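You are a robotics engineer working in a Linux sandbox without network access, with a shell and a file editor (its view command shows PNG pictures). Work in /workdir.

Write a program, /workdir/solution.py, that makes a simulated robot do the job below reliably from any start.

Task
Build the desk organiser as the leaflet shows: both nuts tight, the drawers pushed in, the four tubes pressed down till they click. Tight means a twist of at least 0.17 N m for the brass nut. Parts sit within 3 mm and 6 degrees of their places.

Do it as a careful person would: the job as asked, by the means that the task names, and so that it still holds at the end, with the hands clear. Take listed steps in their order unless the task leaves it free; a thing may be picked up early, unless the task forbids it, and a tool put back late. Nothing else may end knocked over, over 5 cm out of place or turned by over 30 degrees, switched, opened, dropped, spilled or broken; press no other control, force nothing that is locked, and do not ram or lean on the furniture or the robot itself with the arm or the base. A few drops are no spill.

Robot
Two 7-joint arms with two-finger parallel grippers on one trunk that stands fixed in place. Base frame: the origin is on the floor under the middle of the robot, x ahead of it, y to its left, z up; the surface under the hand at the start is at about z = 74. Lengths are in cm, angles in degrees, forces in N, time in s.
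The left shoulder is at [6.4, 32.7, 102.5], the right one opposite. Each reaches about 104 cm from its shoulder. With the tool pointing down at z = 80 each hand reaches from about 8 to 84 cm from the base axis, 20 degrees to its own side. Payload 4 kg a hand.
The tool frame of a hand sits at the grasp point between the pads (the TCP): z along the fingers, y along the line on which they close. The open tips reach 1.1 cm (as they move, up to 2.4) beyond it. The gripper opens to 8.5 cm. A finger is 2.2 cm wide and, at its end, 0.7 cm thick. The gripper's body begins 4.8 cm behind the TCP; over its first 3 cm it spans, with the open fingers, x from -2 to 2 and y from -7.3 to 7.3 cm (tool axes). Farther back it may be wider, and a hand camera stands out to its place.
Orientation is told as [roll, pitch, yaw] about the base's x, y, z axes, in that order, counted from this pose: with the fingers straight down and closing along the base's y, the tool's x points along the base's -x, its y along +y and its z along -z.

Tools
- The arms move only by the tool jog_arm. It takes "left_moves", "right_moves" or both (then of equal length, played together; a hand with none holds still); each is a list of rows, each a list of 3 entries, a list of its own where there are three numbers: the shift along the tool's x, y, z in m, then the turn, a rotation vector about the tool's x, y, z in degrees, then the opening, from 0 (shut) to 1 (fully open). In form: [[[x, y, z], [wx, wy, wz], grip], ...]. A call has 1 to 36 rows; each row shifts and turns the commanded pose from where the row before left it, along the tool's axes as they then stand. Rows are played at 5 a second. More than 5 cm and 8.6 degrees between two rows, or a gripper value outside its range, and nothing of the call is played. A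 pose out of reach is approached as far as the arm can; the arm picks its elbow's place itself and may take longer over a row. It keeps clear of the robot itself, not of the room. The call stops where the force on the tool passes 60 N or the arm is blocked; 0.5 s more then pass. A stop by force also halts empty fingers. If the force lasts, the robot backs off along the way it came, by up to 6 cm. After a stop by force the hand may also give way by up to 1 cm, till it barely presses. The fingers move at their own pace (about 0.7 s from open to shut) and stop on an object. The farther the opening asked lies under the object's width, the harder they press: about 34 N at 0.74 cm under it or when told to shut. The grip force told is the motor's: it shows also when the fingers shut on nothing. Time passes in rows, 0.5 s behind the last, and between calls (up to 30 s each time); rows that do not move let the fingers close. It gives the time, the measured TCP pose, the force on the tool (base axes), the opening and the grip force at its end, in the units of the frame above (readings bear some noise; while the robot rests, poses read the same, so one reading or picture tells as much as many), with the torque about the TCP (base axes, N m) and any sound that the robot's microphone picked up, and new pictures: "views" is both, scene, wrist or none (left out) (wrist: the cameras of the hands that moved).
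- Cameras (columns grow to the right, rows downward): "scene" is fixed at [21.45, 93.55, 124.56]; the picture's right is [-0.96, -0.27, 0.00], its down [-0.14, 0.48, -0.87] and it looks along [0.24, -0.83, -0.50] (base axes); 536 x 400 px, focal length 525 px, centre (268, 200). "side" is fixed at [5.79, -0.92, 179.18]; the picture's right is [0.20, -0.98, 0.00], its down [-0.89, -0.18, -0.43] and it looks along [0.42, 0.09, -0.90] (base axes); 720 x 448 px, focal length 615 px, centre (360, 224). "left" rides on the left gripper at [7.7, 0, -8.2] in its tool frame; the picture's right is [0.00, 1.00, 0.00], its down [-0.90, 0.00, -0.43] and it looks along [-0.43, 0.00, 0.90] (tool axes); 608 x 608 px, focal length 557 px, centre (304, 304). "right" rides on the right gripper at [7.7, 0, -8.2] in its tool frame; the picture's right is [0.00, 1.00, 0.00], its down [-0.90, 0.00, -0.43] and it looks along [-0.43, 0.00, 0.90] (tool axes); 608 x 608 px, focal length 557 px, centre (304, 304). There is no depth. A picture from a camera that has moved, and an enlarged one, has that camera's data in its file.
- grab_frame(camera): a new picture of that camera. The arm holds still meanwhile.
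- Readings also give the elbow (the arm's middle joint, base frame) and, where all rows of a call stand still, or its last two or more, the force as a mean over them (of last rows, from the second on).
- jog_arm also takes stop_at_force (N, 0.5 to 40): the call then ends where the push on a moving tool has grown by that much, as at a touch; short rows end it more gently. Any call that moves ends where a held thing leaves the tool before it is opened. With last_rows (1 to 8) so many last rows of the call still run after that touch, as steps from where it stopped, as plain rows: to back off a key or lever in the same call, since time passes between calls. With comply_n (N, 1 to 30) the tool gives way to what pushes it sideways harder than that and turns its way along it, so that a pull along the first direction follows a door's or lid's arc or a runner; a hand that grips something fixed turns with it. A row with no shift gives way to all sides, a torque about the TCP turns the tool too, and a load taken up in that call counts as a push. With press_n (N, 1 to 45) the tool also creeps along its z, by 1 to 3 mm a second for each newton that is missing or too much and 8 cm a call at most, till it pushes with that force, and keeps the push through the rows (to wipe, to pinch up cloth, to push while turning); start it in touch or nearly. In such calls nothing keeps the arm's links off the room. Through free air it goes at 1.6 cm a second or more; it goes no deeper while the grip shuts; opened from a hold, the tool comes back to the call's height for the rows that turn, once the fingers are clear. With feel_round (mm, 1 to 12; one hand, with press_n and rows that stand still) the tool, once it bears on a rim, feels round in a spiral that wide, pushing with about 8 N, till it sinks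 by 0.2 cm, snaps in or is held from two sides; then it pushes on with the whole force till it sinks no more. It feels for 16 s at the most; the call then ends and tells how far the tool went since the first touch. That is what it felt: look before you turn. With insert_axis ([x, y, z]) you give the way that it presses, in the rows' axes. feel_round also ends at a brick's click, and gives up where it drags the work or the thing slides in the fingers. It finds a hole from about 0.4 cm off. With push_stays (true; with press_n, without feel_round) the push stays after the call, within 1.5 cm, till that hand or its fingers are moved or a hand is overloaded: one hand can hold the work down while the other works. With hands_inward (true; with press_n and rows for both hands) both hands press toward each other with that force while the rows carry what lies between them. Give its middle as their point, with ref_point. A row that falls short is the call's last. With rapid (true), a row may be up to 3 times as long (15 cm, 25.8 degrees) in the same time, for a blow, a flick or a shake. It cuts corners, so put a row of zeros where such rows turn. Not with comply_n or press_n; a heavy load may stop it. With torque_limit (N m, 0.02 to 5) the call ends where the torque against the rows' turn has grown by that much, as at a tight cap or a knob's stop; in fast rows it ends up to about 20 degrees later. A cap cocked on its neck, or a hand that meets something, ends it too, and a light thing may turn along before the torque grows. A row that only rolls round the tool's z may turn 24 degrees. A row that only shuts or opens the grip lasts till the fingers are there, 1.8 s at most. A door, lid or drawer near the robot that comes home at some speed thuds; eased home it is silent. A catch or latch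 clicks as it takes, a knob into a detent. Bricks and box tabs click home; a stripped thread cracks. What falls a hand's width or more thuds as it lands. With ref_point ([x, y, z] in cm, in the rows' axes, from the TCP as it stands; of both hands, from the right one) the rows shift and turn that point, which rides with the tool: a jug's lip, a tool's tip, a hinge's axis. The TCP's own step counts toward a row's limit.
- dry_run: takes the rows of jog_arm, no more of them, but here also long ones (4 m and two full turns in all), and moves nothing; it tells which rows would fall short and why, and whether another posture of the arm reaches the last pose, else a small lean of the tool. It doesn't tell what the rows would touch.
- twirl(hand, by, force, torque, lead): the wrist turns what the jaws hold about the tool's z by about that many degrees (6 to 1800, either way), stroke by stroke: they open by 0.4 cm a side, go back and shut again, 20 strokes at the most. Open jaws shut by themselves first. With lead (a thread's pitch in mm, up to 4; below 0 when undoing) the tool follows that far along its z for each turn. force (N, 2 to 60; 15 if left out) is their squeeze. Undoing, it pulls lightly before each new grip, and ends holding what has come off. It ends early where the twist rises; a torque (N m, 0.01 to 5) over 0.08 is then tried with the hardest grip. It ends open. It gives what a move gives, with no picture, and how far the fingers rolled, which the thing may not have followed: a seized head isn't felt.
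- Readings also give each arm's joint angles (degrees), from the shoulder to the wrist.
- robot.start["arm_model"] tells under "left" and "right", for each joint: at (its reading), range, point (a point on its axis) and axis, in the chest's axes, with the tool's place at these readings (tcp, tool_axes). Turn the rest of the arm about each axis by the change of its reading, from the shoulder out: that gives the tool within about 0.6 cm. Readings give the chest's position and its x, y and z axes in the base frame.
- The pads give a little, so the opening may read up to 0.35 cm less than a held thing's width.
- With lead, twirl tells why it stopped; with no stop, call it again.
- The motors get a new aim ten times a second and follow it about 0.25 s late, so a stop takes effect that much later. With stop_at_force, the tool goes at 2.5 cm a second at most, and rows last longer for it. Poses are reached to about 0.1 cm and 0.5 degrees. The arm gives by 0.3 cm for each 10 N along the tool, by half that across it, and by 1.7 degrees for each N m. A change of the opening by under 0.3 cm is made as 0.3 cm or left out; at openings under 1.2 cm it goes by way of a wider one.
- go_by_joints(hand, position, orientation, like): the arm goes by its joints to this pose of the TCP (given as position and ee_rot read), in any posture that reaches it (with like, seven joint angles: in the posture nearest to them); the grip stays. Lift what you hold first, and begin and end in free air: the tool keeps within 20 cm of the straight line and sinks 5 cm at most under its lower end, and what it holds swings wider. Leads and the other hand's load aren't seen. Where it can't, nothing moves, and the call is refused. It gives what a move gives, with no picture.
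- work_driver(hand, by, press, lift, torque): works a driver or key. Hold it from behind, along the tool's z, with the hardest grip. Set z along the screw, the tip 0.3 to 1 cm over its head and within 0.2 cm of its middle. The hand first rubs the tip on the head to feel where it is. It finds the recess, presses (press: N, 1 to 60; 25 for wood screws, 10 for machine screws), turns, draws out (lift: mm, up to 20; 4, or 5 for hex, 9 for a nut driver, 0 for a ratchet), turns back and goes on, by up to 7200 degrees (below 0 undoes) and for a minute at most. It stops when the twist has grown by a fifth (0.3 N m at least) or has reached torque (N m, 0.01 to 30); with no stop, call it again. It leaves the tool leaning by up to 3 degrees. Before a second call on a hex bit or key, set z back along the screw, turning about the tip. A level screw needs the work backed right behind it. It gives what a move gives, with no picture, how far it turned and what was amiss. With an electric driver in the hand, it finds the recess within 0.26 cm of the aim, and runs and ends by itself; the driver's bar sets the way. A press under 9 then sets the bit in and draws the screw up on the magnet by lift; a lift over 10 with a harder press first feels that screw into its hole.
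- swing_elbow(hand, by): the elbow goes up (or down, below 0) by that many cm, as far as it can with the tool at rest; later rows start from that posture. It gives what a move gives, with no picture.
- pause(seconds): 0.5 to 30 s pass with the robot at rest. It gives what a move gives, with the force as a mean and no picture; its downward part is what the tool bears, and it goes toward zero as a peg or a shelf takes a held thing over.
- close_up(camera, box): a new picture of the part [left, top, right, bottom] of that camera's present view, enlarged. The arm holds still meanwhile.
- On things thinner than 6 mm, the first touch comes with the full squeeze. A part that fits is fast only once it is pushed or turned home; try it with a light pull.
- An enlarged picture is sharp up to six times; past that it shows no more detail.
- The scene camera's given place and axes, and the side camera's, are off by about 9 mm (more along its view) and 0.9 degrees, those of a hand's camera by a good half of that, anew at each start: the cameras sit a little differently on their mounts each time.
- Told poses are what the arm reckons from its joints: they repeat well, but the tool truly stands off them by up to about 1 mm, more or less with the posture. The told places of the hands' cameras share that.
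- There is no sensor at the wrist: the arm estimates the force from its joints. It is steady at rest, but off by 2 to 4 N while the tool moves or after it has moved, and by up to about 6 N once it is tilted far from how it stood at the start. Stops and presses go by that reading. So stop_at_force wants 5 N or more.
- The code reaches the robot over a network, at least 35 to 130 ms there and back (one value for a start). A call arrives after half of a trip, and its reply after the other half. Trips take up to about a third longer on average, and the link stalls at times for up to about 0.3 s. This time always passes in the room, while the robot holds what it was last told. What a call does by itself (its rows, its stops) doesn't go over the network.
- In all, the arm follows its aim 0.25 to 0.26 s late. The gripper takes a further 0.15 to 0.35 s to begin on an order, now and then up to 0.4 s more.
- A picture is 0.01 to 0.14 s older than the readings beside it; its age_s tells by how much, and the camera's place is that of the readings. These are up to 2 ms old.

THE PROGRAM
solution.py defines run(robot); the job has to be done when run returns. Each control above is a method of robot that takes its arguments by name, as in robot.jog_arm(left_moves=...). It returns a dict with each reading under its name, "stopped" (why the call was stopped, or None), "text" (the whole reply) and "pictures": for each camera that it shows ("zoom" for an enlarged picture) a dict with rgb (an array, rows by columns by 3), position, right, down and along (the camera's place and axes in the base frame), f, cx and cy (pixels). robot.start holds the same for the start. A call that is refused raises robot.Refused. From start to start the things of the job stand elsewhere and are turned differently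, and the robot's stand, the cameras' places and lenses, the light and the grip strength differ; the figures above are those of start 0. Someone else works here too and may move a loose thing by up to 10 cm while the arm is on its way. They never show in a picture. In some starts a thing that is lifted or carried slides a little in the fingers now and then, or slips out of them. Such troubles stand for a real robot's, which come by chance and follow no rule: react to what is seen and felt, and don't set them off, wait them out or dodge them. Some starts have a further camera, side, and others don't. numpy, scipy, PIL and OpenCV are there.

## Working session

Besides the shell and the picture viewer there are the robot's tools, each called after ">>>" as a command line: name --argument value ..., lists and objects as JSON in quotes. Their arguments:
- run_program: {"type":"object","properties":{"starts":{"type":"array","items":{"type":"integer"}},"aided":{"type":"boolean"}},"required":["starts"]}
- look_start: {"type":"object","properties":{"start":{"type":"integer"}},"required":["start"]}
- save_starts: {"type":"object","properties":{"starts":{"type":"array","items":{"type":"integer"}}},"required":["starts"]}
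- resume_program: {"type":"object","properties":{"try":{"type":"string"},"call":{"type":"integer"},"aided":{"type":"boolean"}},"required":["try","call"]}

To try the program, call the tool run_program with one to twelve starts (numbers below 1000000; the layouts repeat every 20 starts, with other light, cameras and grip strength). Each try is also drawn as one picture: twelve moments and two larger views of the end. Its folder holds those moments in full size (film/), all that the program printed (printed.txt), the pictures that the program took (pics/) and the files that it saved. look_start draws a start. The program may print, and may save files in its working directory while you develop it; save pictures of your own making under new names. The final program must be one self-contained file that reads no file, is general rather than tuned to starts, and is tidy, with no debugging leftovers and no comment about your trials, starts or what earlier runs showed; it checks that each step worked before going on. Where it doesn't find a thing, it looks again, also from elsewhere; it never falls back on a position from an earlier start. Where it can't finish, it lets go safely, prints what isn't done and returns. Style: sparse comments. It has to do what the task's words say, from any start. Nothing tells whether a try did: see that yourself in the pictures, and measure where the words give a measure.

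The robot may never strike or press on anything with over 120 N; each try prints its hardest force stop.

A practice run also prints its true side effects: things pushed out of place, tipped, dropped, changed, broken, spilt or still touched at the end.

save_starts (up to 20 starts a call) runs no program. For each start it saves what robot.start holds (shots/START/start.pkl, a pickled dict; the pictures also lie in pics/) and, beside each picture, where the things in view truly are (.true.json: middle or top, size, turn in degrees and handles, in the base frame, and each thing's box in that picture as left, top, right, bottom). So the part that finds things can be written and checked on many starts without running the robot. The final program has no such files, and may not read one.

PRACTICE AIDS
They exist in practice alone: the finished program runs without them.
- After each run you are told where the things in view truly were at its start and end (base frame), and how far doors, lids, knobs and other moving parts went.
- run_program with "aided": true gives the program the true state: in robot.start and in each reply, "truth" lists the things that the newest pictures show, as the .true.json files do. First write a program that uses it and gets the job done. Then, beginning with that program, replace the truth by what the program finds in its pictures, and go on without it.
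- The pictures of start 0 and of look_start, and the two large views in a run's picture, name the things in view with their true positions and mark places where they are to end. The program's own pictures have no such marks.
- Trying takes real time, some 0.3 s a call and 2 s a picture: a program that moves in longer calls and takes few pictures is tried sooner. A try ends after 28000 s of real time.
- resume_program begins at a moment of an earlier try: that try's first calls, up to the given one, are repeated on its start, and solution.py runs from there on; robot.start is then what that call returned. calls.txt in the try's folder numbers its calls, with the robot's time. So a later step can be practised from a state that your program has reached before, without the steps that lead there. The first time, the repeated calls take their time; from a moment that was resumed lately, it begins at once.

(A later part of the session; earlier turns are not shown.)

View /workdir/tmp/a.png

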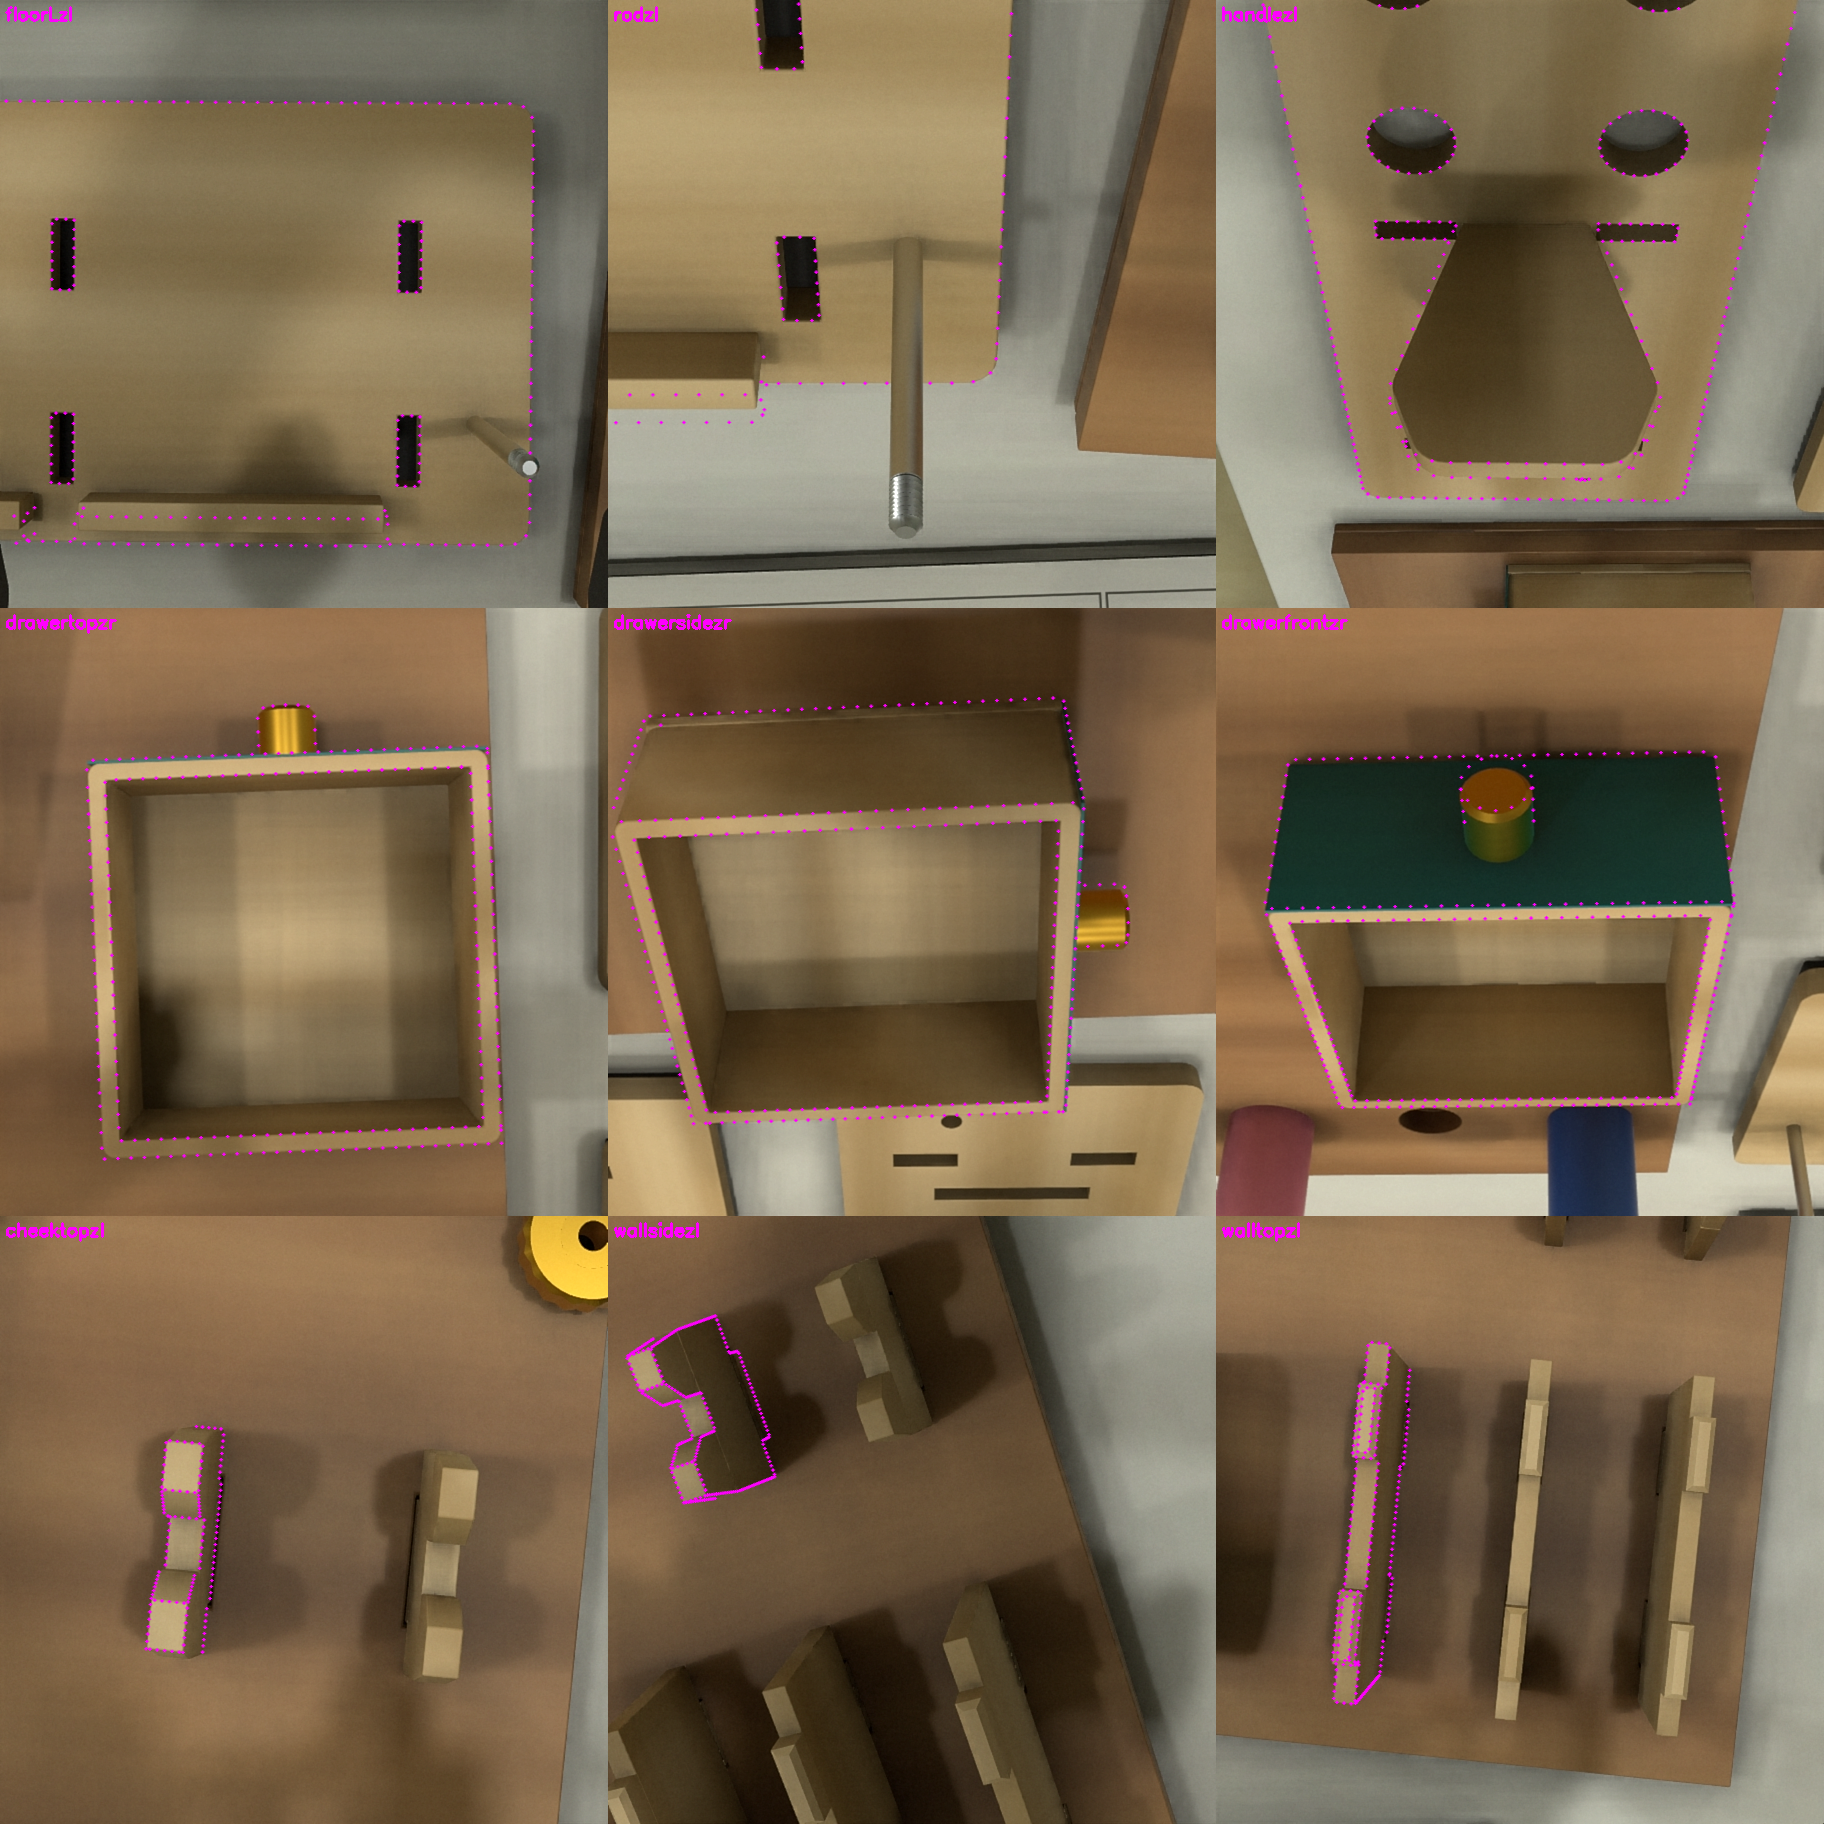

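```bash
cd /workdir; ls; wc -l src/*.py dev/*.py; cat src/a_math.py src/b_arm.py
```

```text
dev
pics
runs
shots
solution.py
src
start0
tmp
  117 src/a_math.py
   78 src/b_arm.py
  132 src/c_hand.py
  210 src/d_parts.py
  127 src/e_vision.py
   32 dev/base.py
   18 dev/dbg.py
   93 dev/geo1.py
   11 dev/lib.py
   10 dev/mont.py
   10 dev/summ.py
  838 total
"""Builds the desk organiser from its leaflet with two arms and their hand cameras."""
import functools
import itertools

import cv2
import numpy as np
from scipy.spatial.transform import Rotation

X, Y, Z = np.eye(3)
DOWN = np.diag([-1.0, 1.0, -1.0])


class Trouble(Exception):
    """A step did not work."""


def vec(*values):
    return np.array(values, float)


def norm(v):
    return float(np.linalg.norm(v))


def unit(v):
    return v / (np.linalg.norm(v, axis=-1, keepdims=True) + 1e-12)


def turn(axis, degrees=1.0):
    return cv2.Rodrigues(np.radians(degrees) * np.asarray(axis, float))[0]


def turn_of(R):
    return Rotation.from_matrix(R).as_rotvec(degrees=True)


def wrap(degrees, period=360.0):
    return (degrees + period / 2) % period - period / 2


def heading(v):
    return float(np.degrees(np.arctan2(v[1], v[0])))


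def angle(a, b):
    return float(np.degrees(np.arccos(np.clip(unit(a) @ unit(b), -1, 1))))


class Pose:
    """A rigid frame: place p (cm) and axes R."""

    def __init__(self, p=(0, 0, 0), R=None):
        self.p = np.array(p, float)
        self.R = np.eye(3) if R is None else np.array(R, float)

    def __matmul__(self, other):
        if isinstance(other, Pose):
            return Pose(self.R @ other.p + self.p, self.R @ other.R)
        return np.asarray(other, float) @ self.R.T + self.p

    @property
    def inv(self):
        return Pose(-self.R.T @ self.p, self.R.T)

    @property
    def yaw(self):
        return heading(self.R[:, 0])

    @property
    def tilt(self):
        return angle(self.R[:, 2], Z)

    def shifted(self, by):
        return Pose(self.p + by, self.R)

    def up(self, by):
        return self.shifted(by * Z)

    def at_height(self, z):
        return self.up(z - self.p[2])

    def along(self, by):
        return self.shifted(by * self.R[:, 2])

    def nudged(self, d):
        """Shifted (cm) and turned (degrees) along its own axes."""
        return self @ Pose(d[:3], turn(d[3:]))

    def offset(self, other):
        d = self.inv @ other
        return np.r_[d.p, turn_of(d.R)]

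    def gap(self, other):
        d = self.offset(other)
        return norm(d[:3]), norm(d[3:])


def flat(x, y, z, yaw=0.0):
    return Pose((x, y, z), turn(Z, yaw))


def tool_pose(p, yaw=0.0, pitch=0.0):
    return Pose(p, turn(Z, yaw) @ turn(Y, pitch) @ DOWN)


def between(a, b, laps=0, step=4.5, degrees=8.0):
    """Even steps from a to b; laps adds whole turns about the vertical."""
    quat = Rotation.from_matrix(b.R @ a.R.T).as_quat()
    spin = wrap(2 * np.degrees(np.arctan2(quat[2], quat[3]))) + 360 * laps
    lean = turn_of(turn(Z, -spin) @ b.R @ a.R.T)
    n = int(np.ceil(max(norm(b.p - a.p) / step, np.hypot(spin, norm(lean)) / degrees, 1e-6)))
    return [Pose(a.p + t * (b.p - a.p), turn(Z, t * spin) @ turn(lean, t) @ a.R)
            for t in np.arange(1, n + 1) / n]


def through(poses, **limits):
    return [p for a, b in zip(poses, poses[1:]) for p in between(a, b, **limits)]


class Arm:
    """Kinematics of one arm, from the model that the robot gives."""

    def __init__(self, model, chest):
        self.zero = np.array(model["at"], float)
        self.low, self.high = np.array(model["range"], float).T
        self.points = chest @ np.array(model["point"], float)
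        self.axes = unit(np.array(model["axis"], float) @ chest.R.T)
        self.tool = chest @ Pose(model["tcp"], Rotation.from_matrix(np.array(model["tool_axes"]).T).as_matrix())

    def forward(self, q):
        R, t = np.eye(3), np.zeros(3)
        points, axes = np.empty((7, 3)), np.empty((7, 3))
        for i, (point, axis, d) in enumerate(zip(self.points, self.axes, q - self.zero)):
            points[i], axes[i] = R @ point + t, R @ axis
            R = R @ turn(axis, d)
            t = points[i] - R @ point
        return Pose(R @ self.tool.p + t, R @ self.tool.R), points, axes

    def margin(self, q):
        room = np.minimum(q - self.low, self.high - q)
        return float(min(room.min(), room[3] if q[3] > 70 else room[3] - 14))

    def solve(self, q, goal, rounds=8, relax=2.0):
        """Joint angles near q that reach the goal, drifting off the limits; None if there are none."""
        q = np.array(q, float)
        for k in range(rounds):
            pose, points, axes = self.forward(q)
            error = np.r_[(goal.p - pose.p) / 30, cv2.Rodrigues(goal.R @ pose.R.T)[0].ravel()]
            size = norm(error)
            if size < 2e-3 and k:
                return q
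            J = np.vstack([np.cross(axes, pose.p - points).T / 30, axes.T])
            push = (np.exp((self.low - q) / 15) - np.exp((q - self.high) / 15)) * 4
            push[1] -= np.sign(q[1]) * np.clip((abs(q[1]) - 55) / 60, 0, 1)
            push = np.radians(np.clip(push, -1, 1) * relax) * (k < rounds - 4 and (k == 0 or size > 0.02))
            free = np.ones(7)
            for _ in range(3):
                A = J * free
                inverse = A.T @ np.linalg.inv(A @ A.T + 1e-4 * np.eye(6))
                dq = np.degrees(push * free + inverse @ (error * min(1, 0.5 / (size + 1e-9)) - A @ push))
                stuck = ((q <= self.low) & (dq < 0)) | ((q >= self.high) & (dq > 0))
                if not stuck.any():
                    break
                free[stuck] = 0
            q = np.clip(q + dq * min(1, 30 / (abs(dq).max() + 1e-9)), self.low, self.high)
        return None

    def follow(self, q, poses):
        """The end posture and the least room to a joint limit along the poses; room is negative if they can't be followed."""
        room = 90.0
        for pose in poses:
            nxt = self.solve(q, pose)
            if nxt is None or abs(nxt - q).max() > 35 or self.forward(nxt)[1][3][2] < ELBOW_FLOOR:
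                return q, -1.0
            q = nxt
            room = min(room, self.margin(q))
        return q, room

    def postures(self, goal):
        """Different joint solutions for a pose, with the elbow up."""
        bearing = np.sign(self.axes[0][2]) * heading(goal.p - self.points[1])
        found = []
        for swing, flip, wrist, roll in itertools.product((0, -55, 55), (1, -1), (1, -1), (-90, 90)):
            q = vec(bearing - swing * 0.6, 35, swing, 85, -swing * 0.4, 75, roll)
            if flip < 0:
                q[:3] = q[0] + 180, -q[1], q[2] + 180
            if wrist < 0:
                q[4:6] = q[4] + 180, -q[5]
            q = self.solve(np.clip(wrap(q), self.low + 3, self.high - 3), goal, rounds=30, relax=4.0)
            if q is not None and all(abs(q - other).max() > 20 for other in found):
                found.append(q)
        return [q for q in found if self.forward(q)[1][3][2] > ELBOW_FLOOR + 8]


ELBOW_FLOOR = 100.0
```

```bash
cd /workdir; cat src/c_hand.py src/d_parts.py
```

```text
FULL_OPENING = 8.5
SAFE = 98.0
_LEAN = np.radians(25.4)
CAMERA = Pose((7.7, 0, -8.2), np.array([[0, 1, 0], [-np.cos(_LEAN), 0, -np.sin(_LEAN)],
                                         [-np.sin(_LEAN), 0, np.cos(_LEAN)]]).T)


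def view_pose(target, distance, yaw=0.0, pitch=0.0):
    """The tool pose from which the hand's camera looks at the target."""
    R = tool_pose((0, 0, 0), yaw, pitch).R
    return Pose(target - R @ (distance * CAMERA.R[:, 2] + CAMERA.p), R)


class Hand:
    """One arm with its gripper; keeps the commanded pose, since the rows are steps from it."""

    def __init__(self, robot, side):
        self.robot, self.side = robot, side
        self.sign = 1 if side == "left" else -1
        start = robot.start
        self.arm = Arm(start["arm_model"][side], Pose(start["chest position"], np.array(start["chest axes"]).T))
        self.read(start)
        self.aim = self.pose
        self.opening = self.width if self.finger_force < 3 else 0.0
        self.mount = CAMERA

    def read(self, reply):
        def get(key):
            return np.array(reply[f"{self.side}_{key}"], float)

        self.reply = reply
        self.pose = Pose(get("position"), Rotation.from_euler("xyz", get("ee_rot"), degrees=True).as_matrix() @ DOWN)
        self.q, self.force, self.torque = get("joint angles"), get("force"), get("ft_torque")
        self.width, self.finger_force = float(get("width")), float(get("finger_force"))
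        return reply

    def call(self, control, **arguments):
        """A control that moves the hand by itself."""
        reply = self.read(getattr(self.robot, control)(hand=self.side, **arguments))
        self.aim = self.pose
        return reply

    def rows(self, poses):
        grip = float(np.clip(self.opening / FULL_OPENING, 0, 1))
        steps = [a.offset(b) for a, b in zip([self.aim] + poses, poses)]
        return [[(d[:3] / 100).tolist(), d[3:].tolist(), grip] for d in steps]

    def play(self, poses, **options):
        """Plays the poses as rows; tells whether they ran without a stop."""
        for i in range(0, len(poses), 36):
            part = poses[i:i + 36]
            reply = self.read(self.robot.jog_arm(**{self.side + "_moves": self.rows(part)}, **options))
            shift, twist = self.pose.gap(part[-1])
            loose = reply["stopped"] or shift > 1.0 or twist > 3.0 or "press_n" in options or "comply_n" in options
            self.aim = self.pose if loose else part[-1]
            if reply["stopped"]:
                return False
            if shift > 1.0 and i + 36 < len(poses):
                return False
        return True

    def move(self, *goals, step=4.5, **options):
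        return self.play(through([self.aim, *goals], step=step), **options)

    def settle(self, goal, shift=0.08, twist=0.3):
        """In free air: corrects what is left between the measured pose and the goal."""
        for _ in range(3):
            d = self.pose.gap(goal)
            if d[0] < shift and d[1] < twist:
                break
            self.aim = self.pose
            self.play(between(self.aim, goal.nudged([0, 0, -0.5, 0, 0, 1.5])) + [goal, goal])
        d = self.pose.gap(goal)
        self.aim = goal if d[0] < 0.2 and d[1] < 0.7 else self.pose

    def set_opening(self, opening):
        self.opening = opening
        self.play([self.aim])

    def reaches(self, poses):
        few = poses[::-1][::len(poses) // 34 + 1][::-1]
        try:
            return "fall short" not in self.robot.dry_run(**{self.side + "_moves": self.rows(few)})["text"]
        except self.robot.Refused:
            return True

    def routes(self, start, goal, safe):
        lift, over = (p.at_height(max(p.p[2], safe)) for p in (start, goal))
        for laps in (0, 1, -1):
            across = between(lift, over, laps)
            if laps == 0 or len(across) <= 42:
                yield between(start, lift)[:-1] + [lift] + across + between(over, goal)

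    def best_postures(self, goal, then):
        """Postures at the goal from which the later poses can be followed, best first."""
        later = through([goal, *then], step=6, degrees=12)
        scored = []
        for q in self.arm.postures(goal):
            room = min(self.arm.follow(q, later)[1], self.arm.margin(q))
            outward = self.sign * self.arm.forward(q)[1][3][1]
            if room >= 0:
                scored.append((min(room, 30) + 0.5 * min(outward, 35) - 0.02 * abs(q - self.q).max(), room, q))
        return [s[1:] for s in sorted(scored, key=lambda s: -s[0])]

    def go(self, goal, then=(), safe=SAFE):
        """Travels to the goal above the work, in a posture that also reaches the poses after it."""
        later = through([goal, *then], step=6, degrees=12)
        routes = [(self.arm.follow(self.q, route + later)[1], route) for route in self.routes(self.aim, goal, safe)]
        for need in (6, 0):
            for room, route in routes:
                if room >= need and self.reaches(route + later):
                    return self.arrive(route, goal)
            over = goal.at_height(max(goal.p[2], safe + 6))
            for room, q in [p for p in self.best_postures(over, [goal, *then]) if p[0] >= need][:4]:
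                if self.change_posture(over, q) and self.reaches(between(over, goal) + later):
                    return self.arrive(between(self.aim, goal), goal)
            routes = [(self.arm.follow(self.q, route + later)[1], route) for route in self.routes(self.aim, goal, safe)]
        raise Trouble(f"the {self.side} hand does not reach {np.round(goal.p)}")

    def change_posture(self, goal, q):
        self.move(self.aim.at_height(max(self.aim.p[2], goal.p[2])))
        rpy = Rotation.from_matrix(goal.R @ DOWN).as_euler("xyz", degrees=True)
        try:
            self.call("go_by_joints", position=goal.p.tolist(), orientation=rpy.tolist(), like=q.tolist())
        except self.robot.Refused:
            return False
        return self.pose.gap(goal)[0] < 2

    def arrive(self, route, goal):
        if not self.play(route + [goal]) or self.pose.gap(goal)[0] > 1.0 or self.pose.gap(goal)[1] > 3.0:
            raise Trouble(f"the {self.side} hand was stopped on its way")
        self.settle(goal, 0.15, 0.6)


ALONG_X = np.array([Y, Z, X]).T
ALONG_Y = np.array([X, Z, -Y]).T


def oblong(x0, x1, y0, y1):
    return np.array([[x0, y0], [x1, y0], [x1, y1], [x0, y1]], float)


def circle(radius, x=0.0, y=0.0, n=32):
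    a = np.arange(n) * 2 * np.pi / n
    return np.c_[x + radius * np.cos(a), y + radius * np.sin(a)]


def rounded(x0, x1, y0, y1, r):
    arcs = circle(r, n=24)[np.arange(25) % 24]
    centres = [(x1 - r, y1 - r), (x0 + r, y1 - r), (x0 + r, y0 + r), (x1 - r, y0 + r)]
    return np.vstack([arcs[6 * i:6 * i + 7] + c for i, c in enumerate(centres)])


def mirrored(half):
    return np.array(half + [(-x, y) for x, y in half[::-1]], float)


def walk(outline, spacing):
    """Points along a closed outline, with the direction and the number of the side at each."""
    sides = np.roll(outline, -1, 0) - outline
    lengths = np.linalg.norm(sides, axis=1)
    n = max(int(lengths.sum() / spacing), 12)
    s = (np.arange(n) + 0.5) * lengths.sum() / n
    i = np.searchsorted(np.cumsum(lengths), s)
    return outline[i] + unit(sides[i]) * (s - np.cumsum(lengths)[i] + lengths[i])[:, None], unit(sides[i]), i


def lifted(points, z):
    return np.c_[points, np.full(len(points), z)]


class Prism:
    """A convex outline drawn out from low to high along the third of the axes."""

    def __init__(self, outline, low, high, paint="wood", axes=np.eye(3), sharp=True):
        self.outline = cv2.convexHull(np.float32(outline))[:, 0].astype(float)
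        self.low, self.high, self.paint, self.axes, self.sharp = low, high, paint, axes, sharp
        sides = unit(np.roll(self.outline, -1, 0) - self.outline)
        self.flanks = lifted(np.c_[sides[:, 1], -sides[:, 0]], 0)
        self.normals = np.vstack([self.flanks, Z, -Z]) @ axes.T
        self.offsets = np.r_[(self.flanks[:, :2] * self.outline).sum(1), high, -low]
        self.corners = np.vstack([lifted(self.outline, low), lifted(self.outline, high)]) @ axes.T

    def distance(self, points):
        return (points @ self.normals.T - self.offsets).max(1)

    def hides(self, eye, points, margin):
        rate = (points - eye) @ self.normals.T
        room = self.offsets + margin - self.normals @ eye
        t = room / np.where(abs(rate) < 1e-9, 1e-9, rate)
        enter, leave = np.where(rate < 0, t, 0).max(1), np.where(rate >= 0, t, 1).min(1)
        return enter < leave

    def edges(self, spacing):
        """Rows of point, direction, the normals of both faces, and kind (1: seen only as an outline)."""
        points, along, i = walk(self.outline, spacing)
        rows = [np.c_[lifted(points, z), lifted(along, 0), self.flanks[i], np.tile(n, (len(i), 1)), 0 * i]
                for z, n in ((self.low, -Z), (self.high, Z))]
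        count = max(1, int((self.high - self.low) / spacing))
        for corner, a, b in zip(self.outline, self.flanks, np.roll(self.flanks, 1, 0)):
            rows.append([np.r_[corner, z, Z, a, b, a @ b > 0.88]
                         for z in self.low + (np.arange(count) + 0.5) / count * (self.high - self.low)])
        rows = np.vstack(rows)
        return np.c_[(rows[:, :12].reshape(-1, 3) @ self.axes.T).reshape(-1, 12), rows[:, 12]]

    def skin(self, spacing):
        """Rows of point and normal on the faces."""
        def ticks(a, b):
            n = max(1, round((b - a) / spacing))
            return a + (np.arange(n) + 0.5) / n * (b - a)

        points, _, i = walk(self.outline, spacing)
        rows = [np.c_[lifted(points, z), self.flanks[i]] for z in ticks(self.low, self.high)]
        grid = np.array(list(itertools.product(*map(ticks, self.outline.min(0), self.outline.max(0)))))
        grid = grid[(grid @ self.flanks[:, :2].T - self.offsets[:-2]).max(1) < -0.05]
        rows += [np.c_[lifted(grid, z), np.tile(n, (len(grid), 1))] for z, n in ((self.low, -Z), (self.high, Z))]
        return (np.vstack(rows).reshape(-1, 3) @ self.axes.T).reshape(-1, 6)


def box(x0, x1, y0, y1, z0, z1, paint="wood", sharp=True):
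    return Prism(oblong(x0, x1, y0, y1), z0, z1, paint, sharp=sharp)


def plate(outline, paint="wood"):
    return Prism(outline, -0.3, 0.3, paint, ALONG_Y)


class Shape:
    """Prisms with holes (outline, height, facing), sampled for edges and colours."""

    def __init__(self, prisms, holes=(), spacing=0.25, grain=0.6):
        self.prisms = prisms
        self.corners = np.vstack([p.corners for p in prisms])
        self.middle = (self.corners.min(0) + self.corners.max(0)) / 2
        self.radius = np.linalg.norm(self.corners - self.middle, axis=1).max()
        edges, skin, self.paints = [np.zeros((0, 13))], [], []
        for prism in prisms:
            others = [p for p in prisms if p is not prism]
            if prism.sharp:
                e = prism.edges(spacing)
                across = 0.03 * (e[:, 6:9] - e[:, 9:12]) * (1 - e[:, 12:])
                edges.append(e[(clearance(others, e[:, :3] + across) > -0.005)
                               & (clearance(others, e[:, :3] - across) > -0.005)])
            s = prism.skin(grain)
            s = s[clearance(others, s[:, :3] + 0.03 * s[:, 3:]) > 0]
            for outline, _, _ in holes:
                if prism.paint == "wood":
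                    s = s[Prism(outline, -99, 99).distance(s[:, :3]) > 0.15]
            skin.append(s)
            self.paints += [prism.paint] * len(s)
        for outline, z, facing in holes:
            points, along, i = walk(outline, spacing / 1.5)
            inward = lifted(np.c_[-along[:, 1], along[:, 0]], 0)
            edges.append(np.c_[lifted(points, z), lifted(along, 0), inward, np.tile(facing * Z, (len(i), 1)), 0 * i + 2])
        self.edges, self.skin, self.paints = np.vstack(edges), np.vstack(skin), np.array(self.paints)
        self.hull = np.vstack([self.skin[:, :3], self.corners] + [p.edges(grain)[:, :3] for p in prisms if len(p.outline) < 9])


def clearance(prisms, points):
    return np.min([p.distance(points) for p in prisms], axis=0) if prisms else np.full(len(points), 99.0)


def slot(x, y, length):
    return oblong(x - length / 2 - 0.02, x + length / 2 + 0.02, y - 0.32, y + 0.32)


def tab(x, length, root, way):
    shank, tip = sorted((root, root + 0.66 * way)), sorted((root + 0.66 * way, root + 0.8 * way))
    return [box(x - length / 2, x + length / 2, -0.3, 0.3, *shank),
            box(x - length / 2 + 0.14, x + length / 2 - 0.14, -0.16, 0.16, *tip)]


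def tube(length, paint):
    return Shape([Prism(circle(1.5), 0, length, paint), Prism(circle(1.0), -0.66, 0, paint),
                  Prism(circle(0.86), -0.8, -0.66, paint)], [(circle(1.34), length, 1)])


# Frames: x to the back, y to the left, z up from the face that the part rests on when built in.
FLOOR_TOP, WALL_HEIGHT, DECK_THICKNESS, ROD_TOP = 1.3, 4.2, 0.9, 7.3
DECK_TOP = FLOOR_TOP + WALL_HEIGHT + DECK_THICKNESS
WALL_SLOTS = [slot(x, y, 2.0) for x in (-2.8, 2.8) for y in (-10, 0, 10)]
RODS = [(2.0, 11.9), (2.0, -11.9)]
TUBE_HOLES = {"green": (-2.7, 3.0), "yellow": (-2.7, 7.7), "blue": (2.7, 3.0), "pink": (2.7, 7.7)}
TUBE_LENGTHS = {"green": 6.0, "yellow": 6.0, "blue": 9.0, "pink": 9.0}
SHAPES = {
    "floor": Shape([Prism(rounded(-7.2, 5.5, -13.5, 13.5, 0.6), 0.3, FLOOR_TOP),
                    box(4.45, 5.2, 0.7, 9.3, FLOOR_TOP, 2.5), box(4.45, 5.2, -9.3, -0.7, FLOOR_TOP, 2.5)]
                   + [Prism(circle(0.25, *rod, n=8), FLOOR_TOP, ROD_TOP, "steel", sharp=False) for rod in RODS],
                   [(s, FLOOR_TOP, 1) for s in WALL_SLOTS], spacing=0.4, grain=1.2),
    "deck": Shape([Prism(rounded(-5.5, 5.5, -13.5, 13.5, 0.6), 0, DECK_THICKNESS),
                   plate(mirrored([(1.75, 0.9), (3.0, 5.9), (3.0, 6.2), (2.5, 7.45), (2.25, 7.78), (1.8, 7.9)]))],
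                  [(s, DECK_THICKNESS, 1) for s in WALL_SLOTS + [slot(0, -2.8, 2.4), slot(0, -5.6, 2.4), slot(0, -8.2, 5.0)]
                   + [circle(1.025, *h) for h in TUBE_HOLES.values()] + [circle(0.3, *r) for r in RODS]],
                  spacing=0.4, grain=1.2),
    "wall": Shape([box(-5, 5, -0.3, 0.3, 0, WALL_HEIGHT)]
                  + [p for x in (-2.8, 2.8) for p in tab(x, 2.0, 0, -1) + tab(x, 2.0, WALL_HEIGHT, 1)], spacing=0.2),
    "cheek": Shape([plate(mirrored([(2.2, 0), (2.0, 2.68)]))] + tab(0, 2.4, 0, -1)
                   + [plate(vec((2.0, 2.68), (1.7, 4.4), (0.9, 4.4), (0.47, 3.6), (0.47, 2.68)) * (s, 1)) for s in (1, -1)],
                   spacing=0.12, grain=0.45),
    "divider": Shape([plate(mirrored([(4.8, 0), (4.8, 5.5), (4.73, 6.02), (4.45, 6.6), (3.98, 7.08), (3.4, 7.4), (2.8, 7.5)]),
                            "teal")] + tab(0, 5.0, 0, -1), spacing=0.2),
    "reel": Shape([Prism(circle(2.4, n=48), -0.95, 0.95, "tape", ALONG_Y), Prism(circle(1.44), -0.96, 0.96, "red", ALONG_Y),
                   Prism(circle(0.4, n=16), -1.95, 1.95, "red", ALONG_Y)], spacing=0.2, grain=0.45),
    "nut": Shape([Prism(circle(1.22), 0.5, 1.3, "brass"), Prism(circle(1.1), 0.4, 1.4, "brass"),
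                  Prism(circle(0.63, n=24), 0, 0.4, "brass")],
                 [(circle(0.24), 1.4, 1), (circle(0.24), 0, -1)], spacing=0.15, grain=0.35),
    "drawer": Shape([box(-4.5, 4.5, -4.55, 4.55, 0, 0.4), box(-4.5, -4.1, -4.55, 4.55, 0.4, 3.9),
                     box(4.1, 4.5, -4.55, 4.55, 0.4, 3.9), box(-4.1, 4.1, -4.55, -4.15, 0.4, 3.9),
                     box(-4.1, 4.1, 4.15, 4.55, 0.4, 3.9), box(-4.56, -4.5, -4.55, 4.55, 0, 3.9, "teal"),
                     Prism(circle(0.7, 0, 1.95, 24), -5.9, -4.56, "brass", ALONG_X)], spacing=0.3, grain=0.7),
    **{colour: tube(length, colour) for colour, length in TUBE_LENGTHS.items()},
}


def tip_reach(opening):
    return float(np.interp(opening, (0, 2, 4, 6, 8.5), (2.4, 2.36, 2.2, 1.85, 1.1)))


@functools.lru_cache(maxsize=None)
def _gripper(opening):
    h, tip = opening / 2, tip_reach(opening)
    knuckle = (6.4 + 0.6 * min(opening / 4, 1), -7.4 - opening / 8.5)
    prisms = [box(-2, 2, -2.4, 2.4, -7, -4.7, sharp=False), Prism(circle(4.3, n=12), -14.5, -7, sharp=False),
              Prism(circle(4.8, n=12), -36, -14.5, sharp=False), box(-5.8, -3, -2, 2, -14, -7.2, sharp=False),
              Prism(vec((3, -10.5), (6.2, -7.2), (9.8, -8.9), (8.3, -12.2), (3, -13.5)), -2.3, 2.3, axes=ALONG_Y, sharp=False)]
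    for side in (1, -1):
        for half_width, outline in (
                (1.1, [(h, tip), (h + 0.7, tip), (h + 0.7, tip - 3.75), (h, tip - 3.75)]),
                (0.75, [(h + 0.7, tip - 0.6), (h + 1.15, tip - 0.6), (h + 1.35, tip - 1.2), (h + 1.35, tip - 3.75),
                        (h + 0.7, tip - 3.75)]),
                (1.45, [(h + 0.1, tip - 3.75), (h + 1.35, tip - 3.75), (h + 2.85, tip - 4.3), knuckle, (knuckle[0], -9.5),
                        (2.4, -9.5), (min(h, 2.4), -6)]),
                (2.0, [(h + 0.1, tip - 4.2), (h + 1.4, tip - 4.2), (2.4, -9), (0.6, -9)])):
            prisms.append(Prism(np.array(outline) * (side, 1), -half_width, half_width, axes=ALONG_X, sharp=False))
    shape = Shape(prisms, grain=0.5)
    cells = np.where(shape.hull[:, 2:] > -3, 0.35, np.where(shape.hull[:, 2:] > -14, 1.0, 2.2))
    shape.hull = shape.hull[np.unique(np.c_[np.round(shape.hull / cells), cells], axis=0, return_index=True)[1]]
    return shape


def gripper(opening):
    return _gripper(round(float(opening) * 5) / 5)
```

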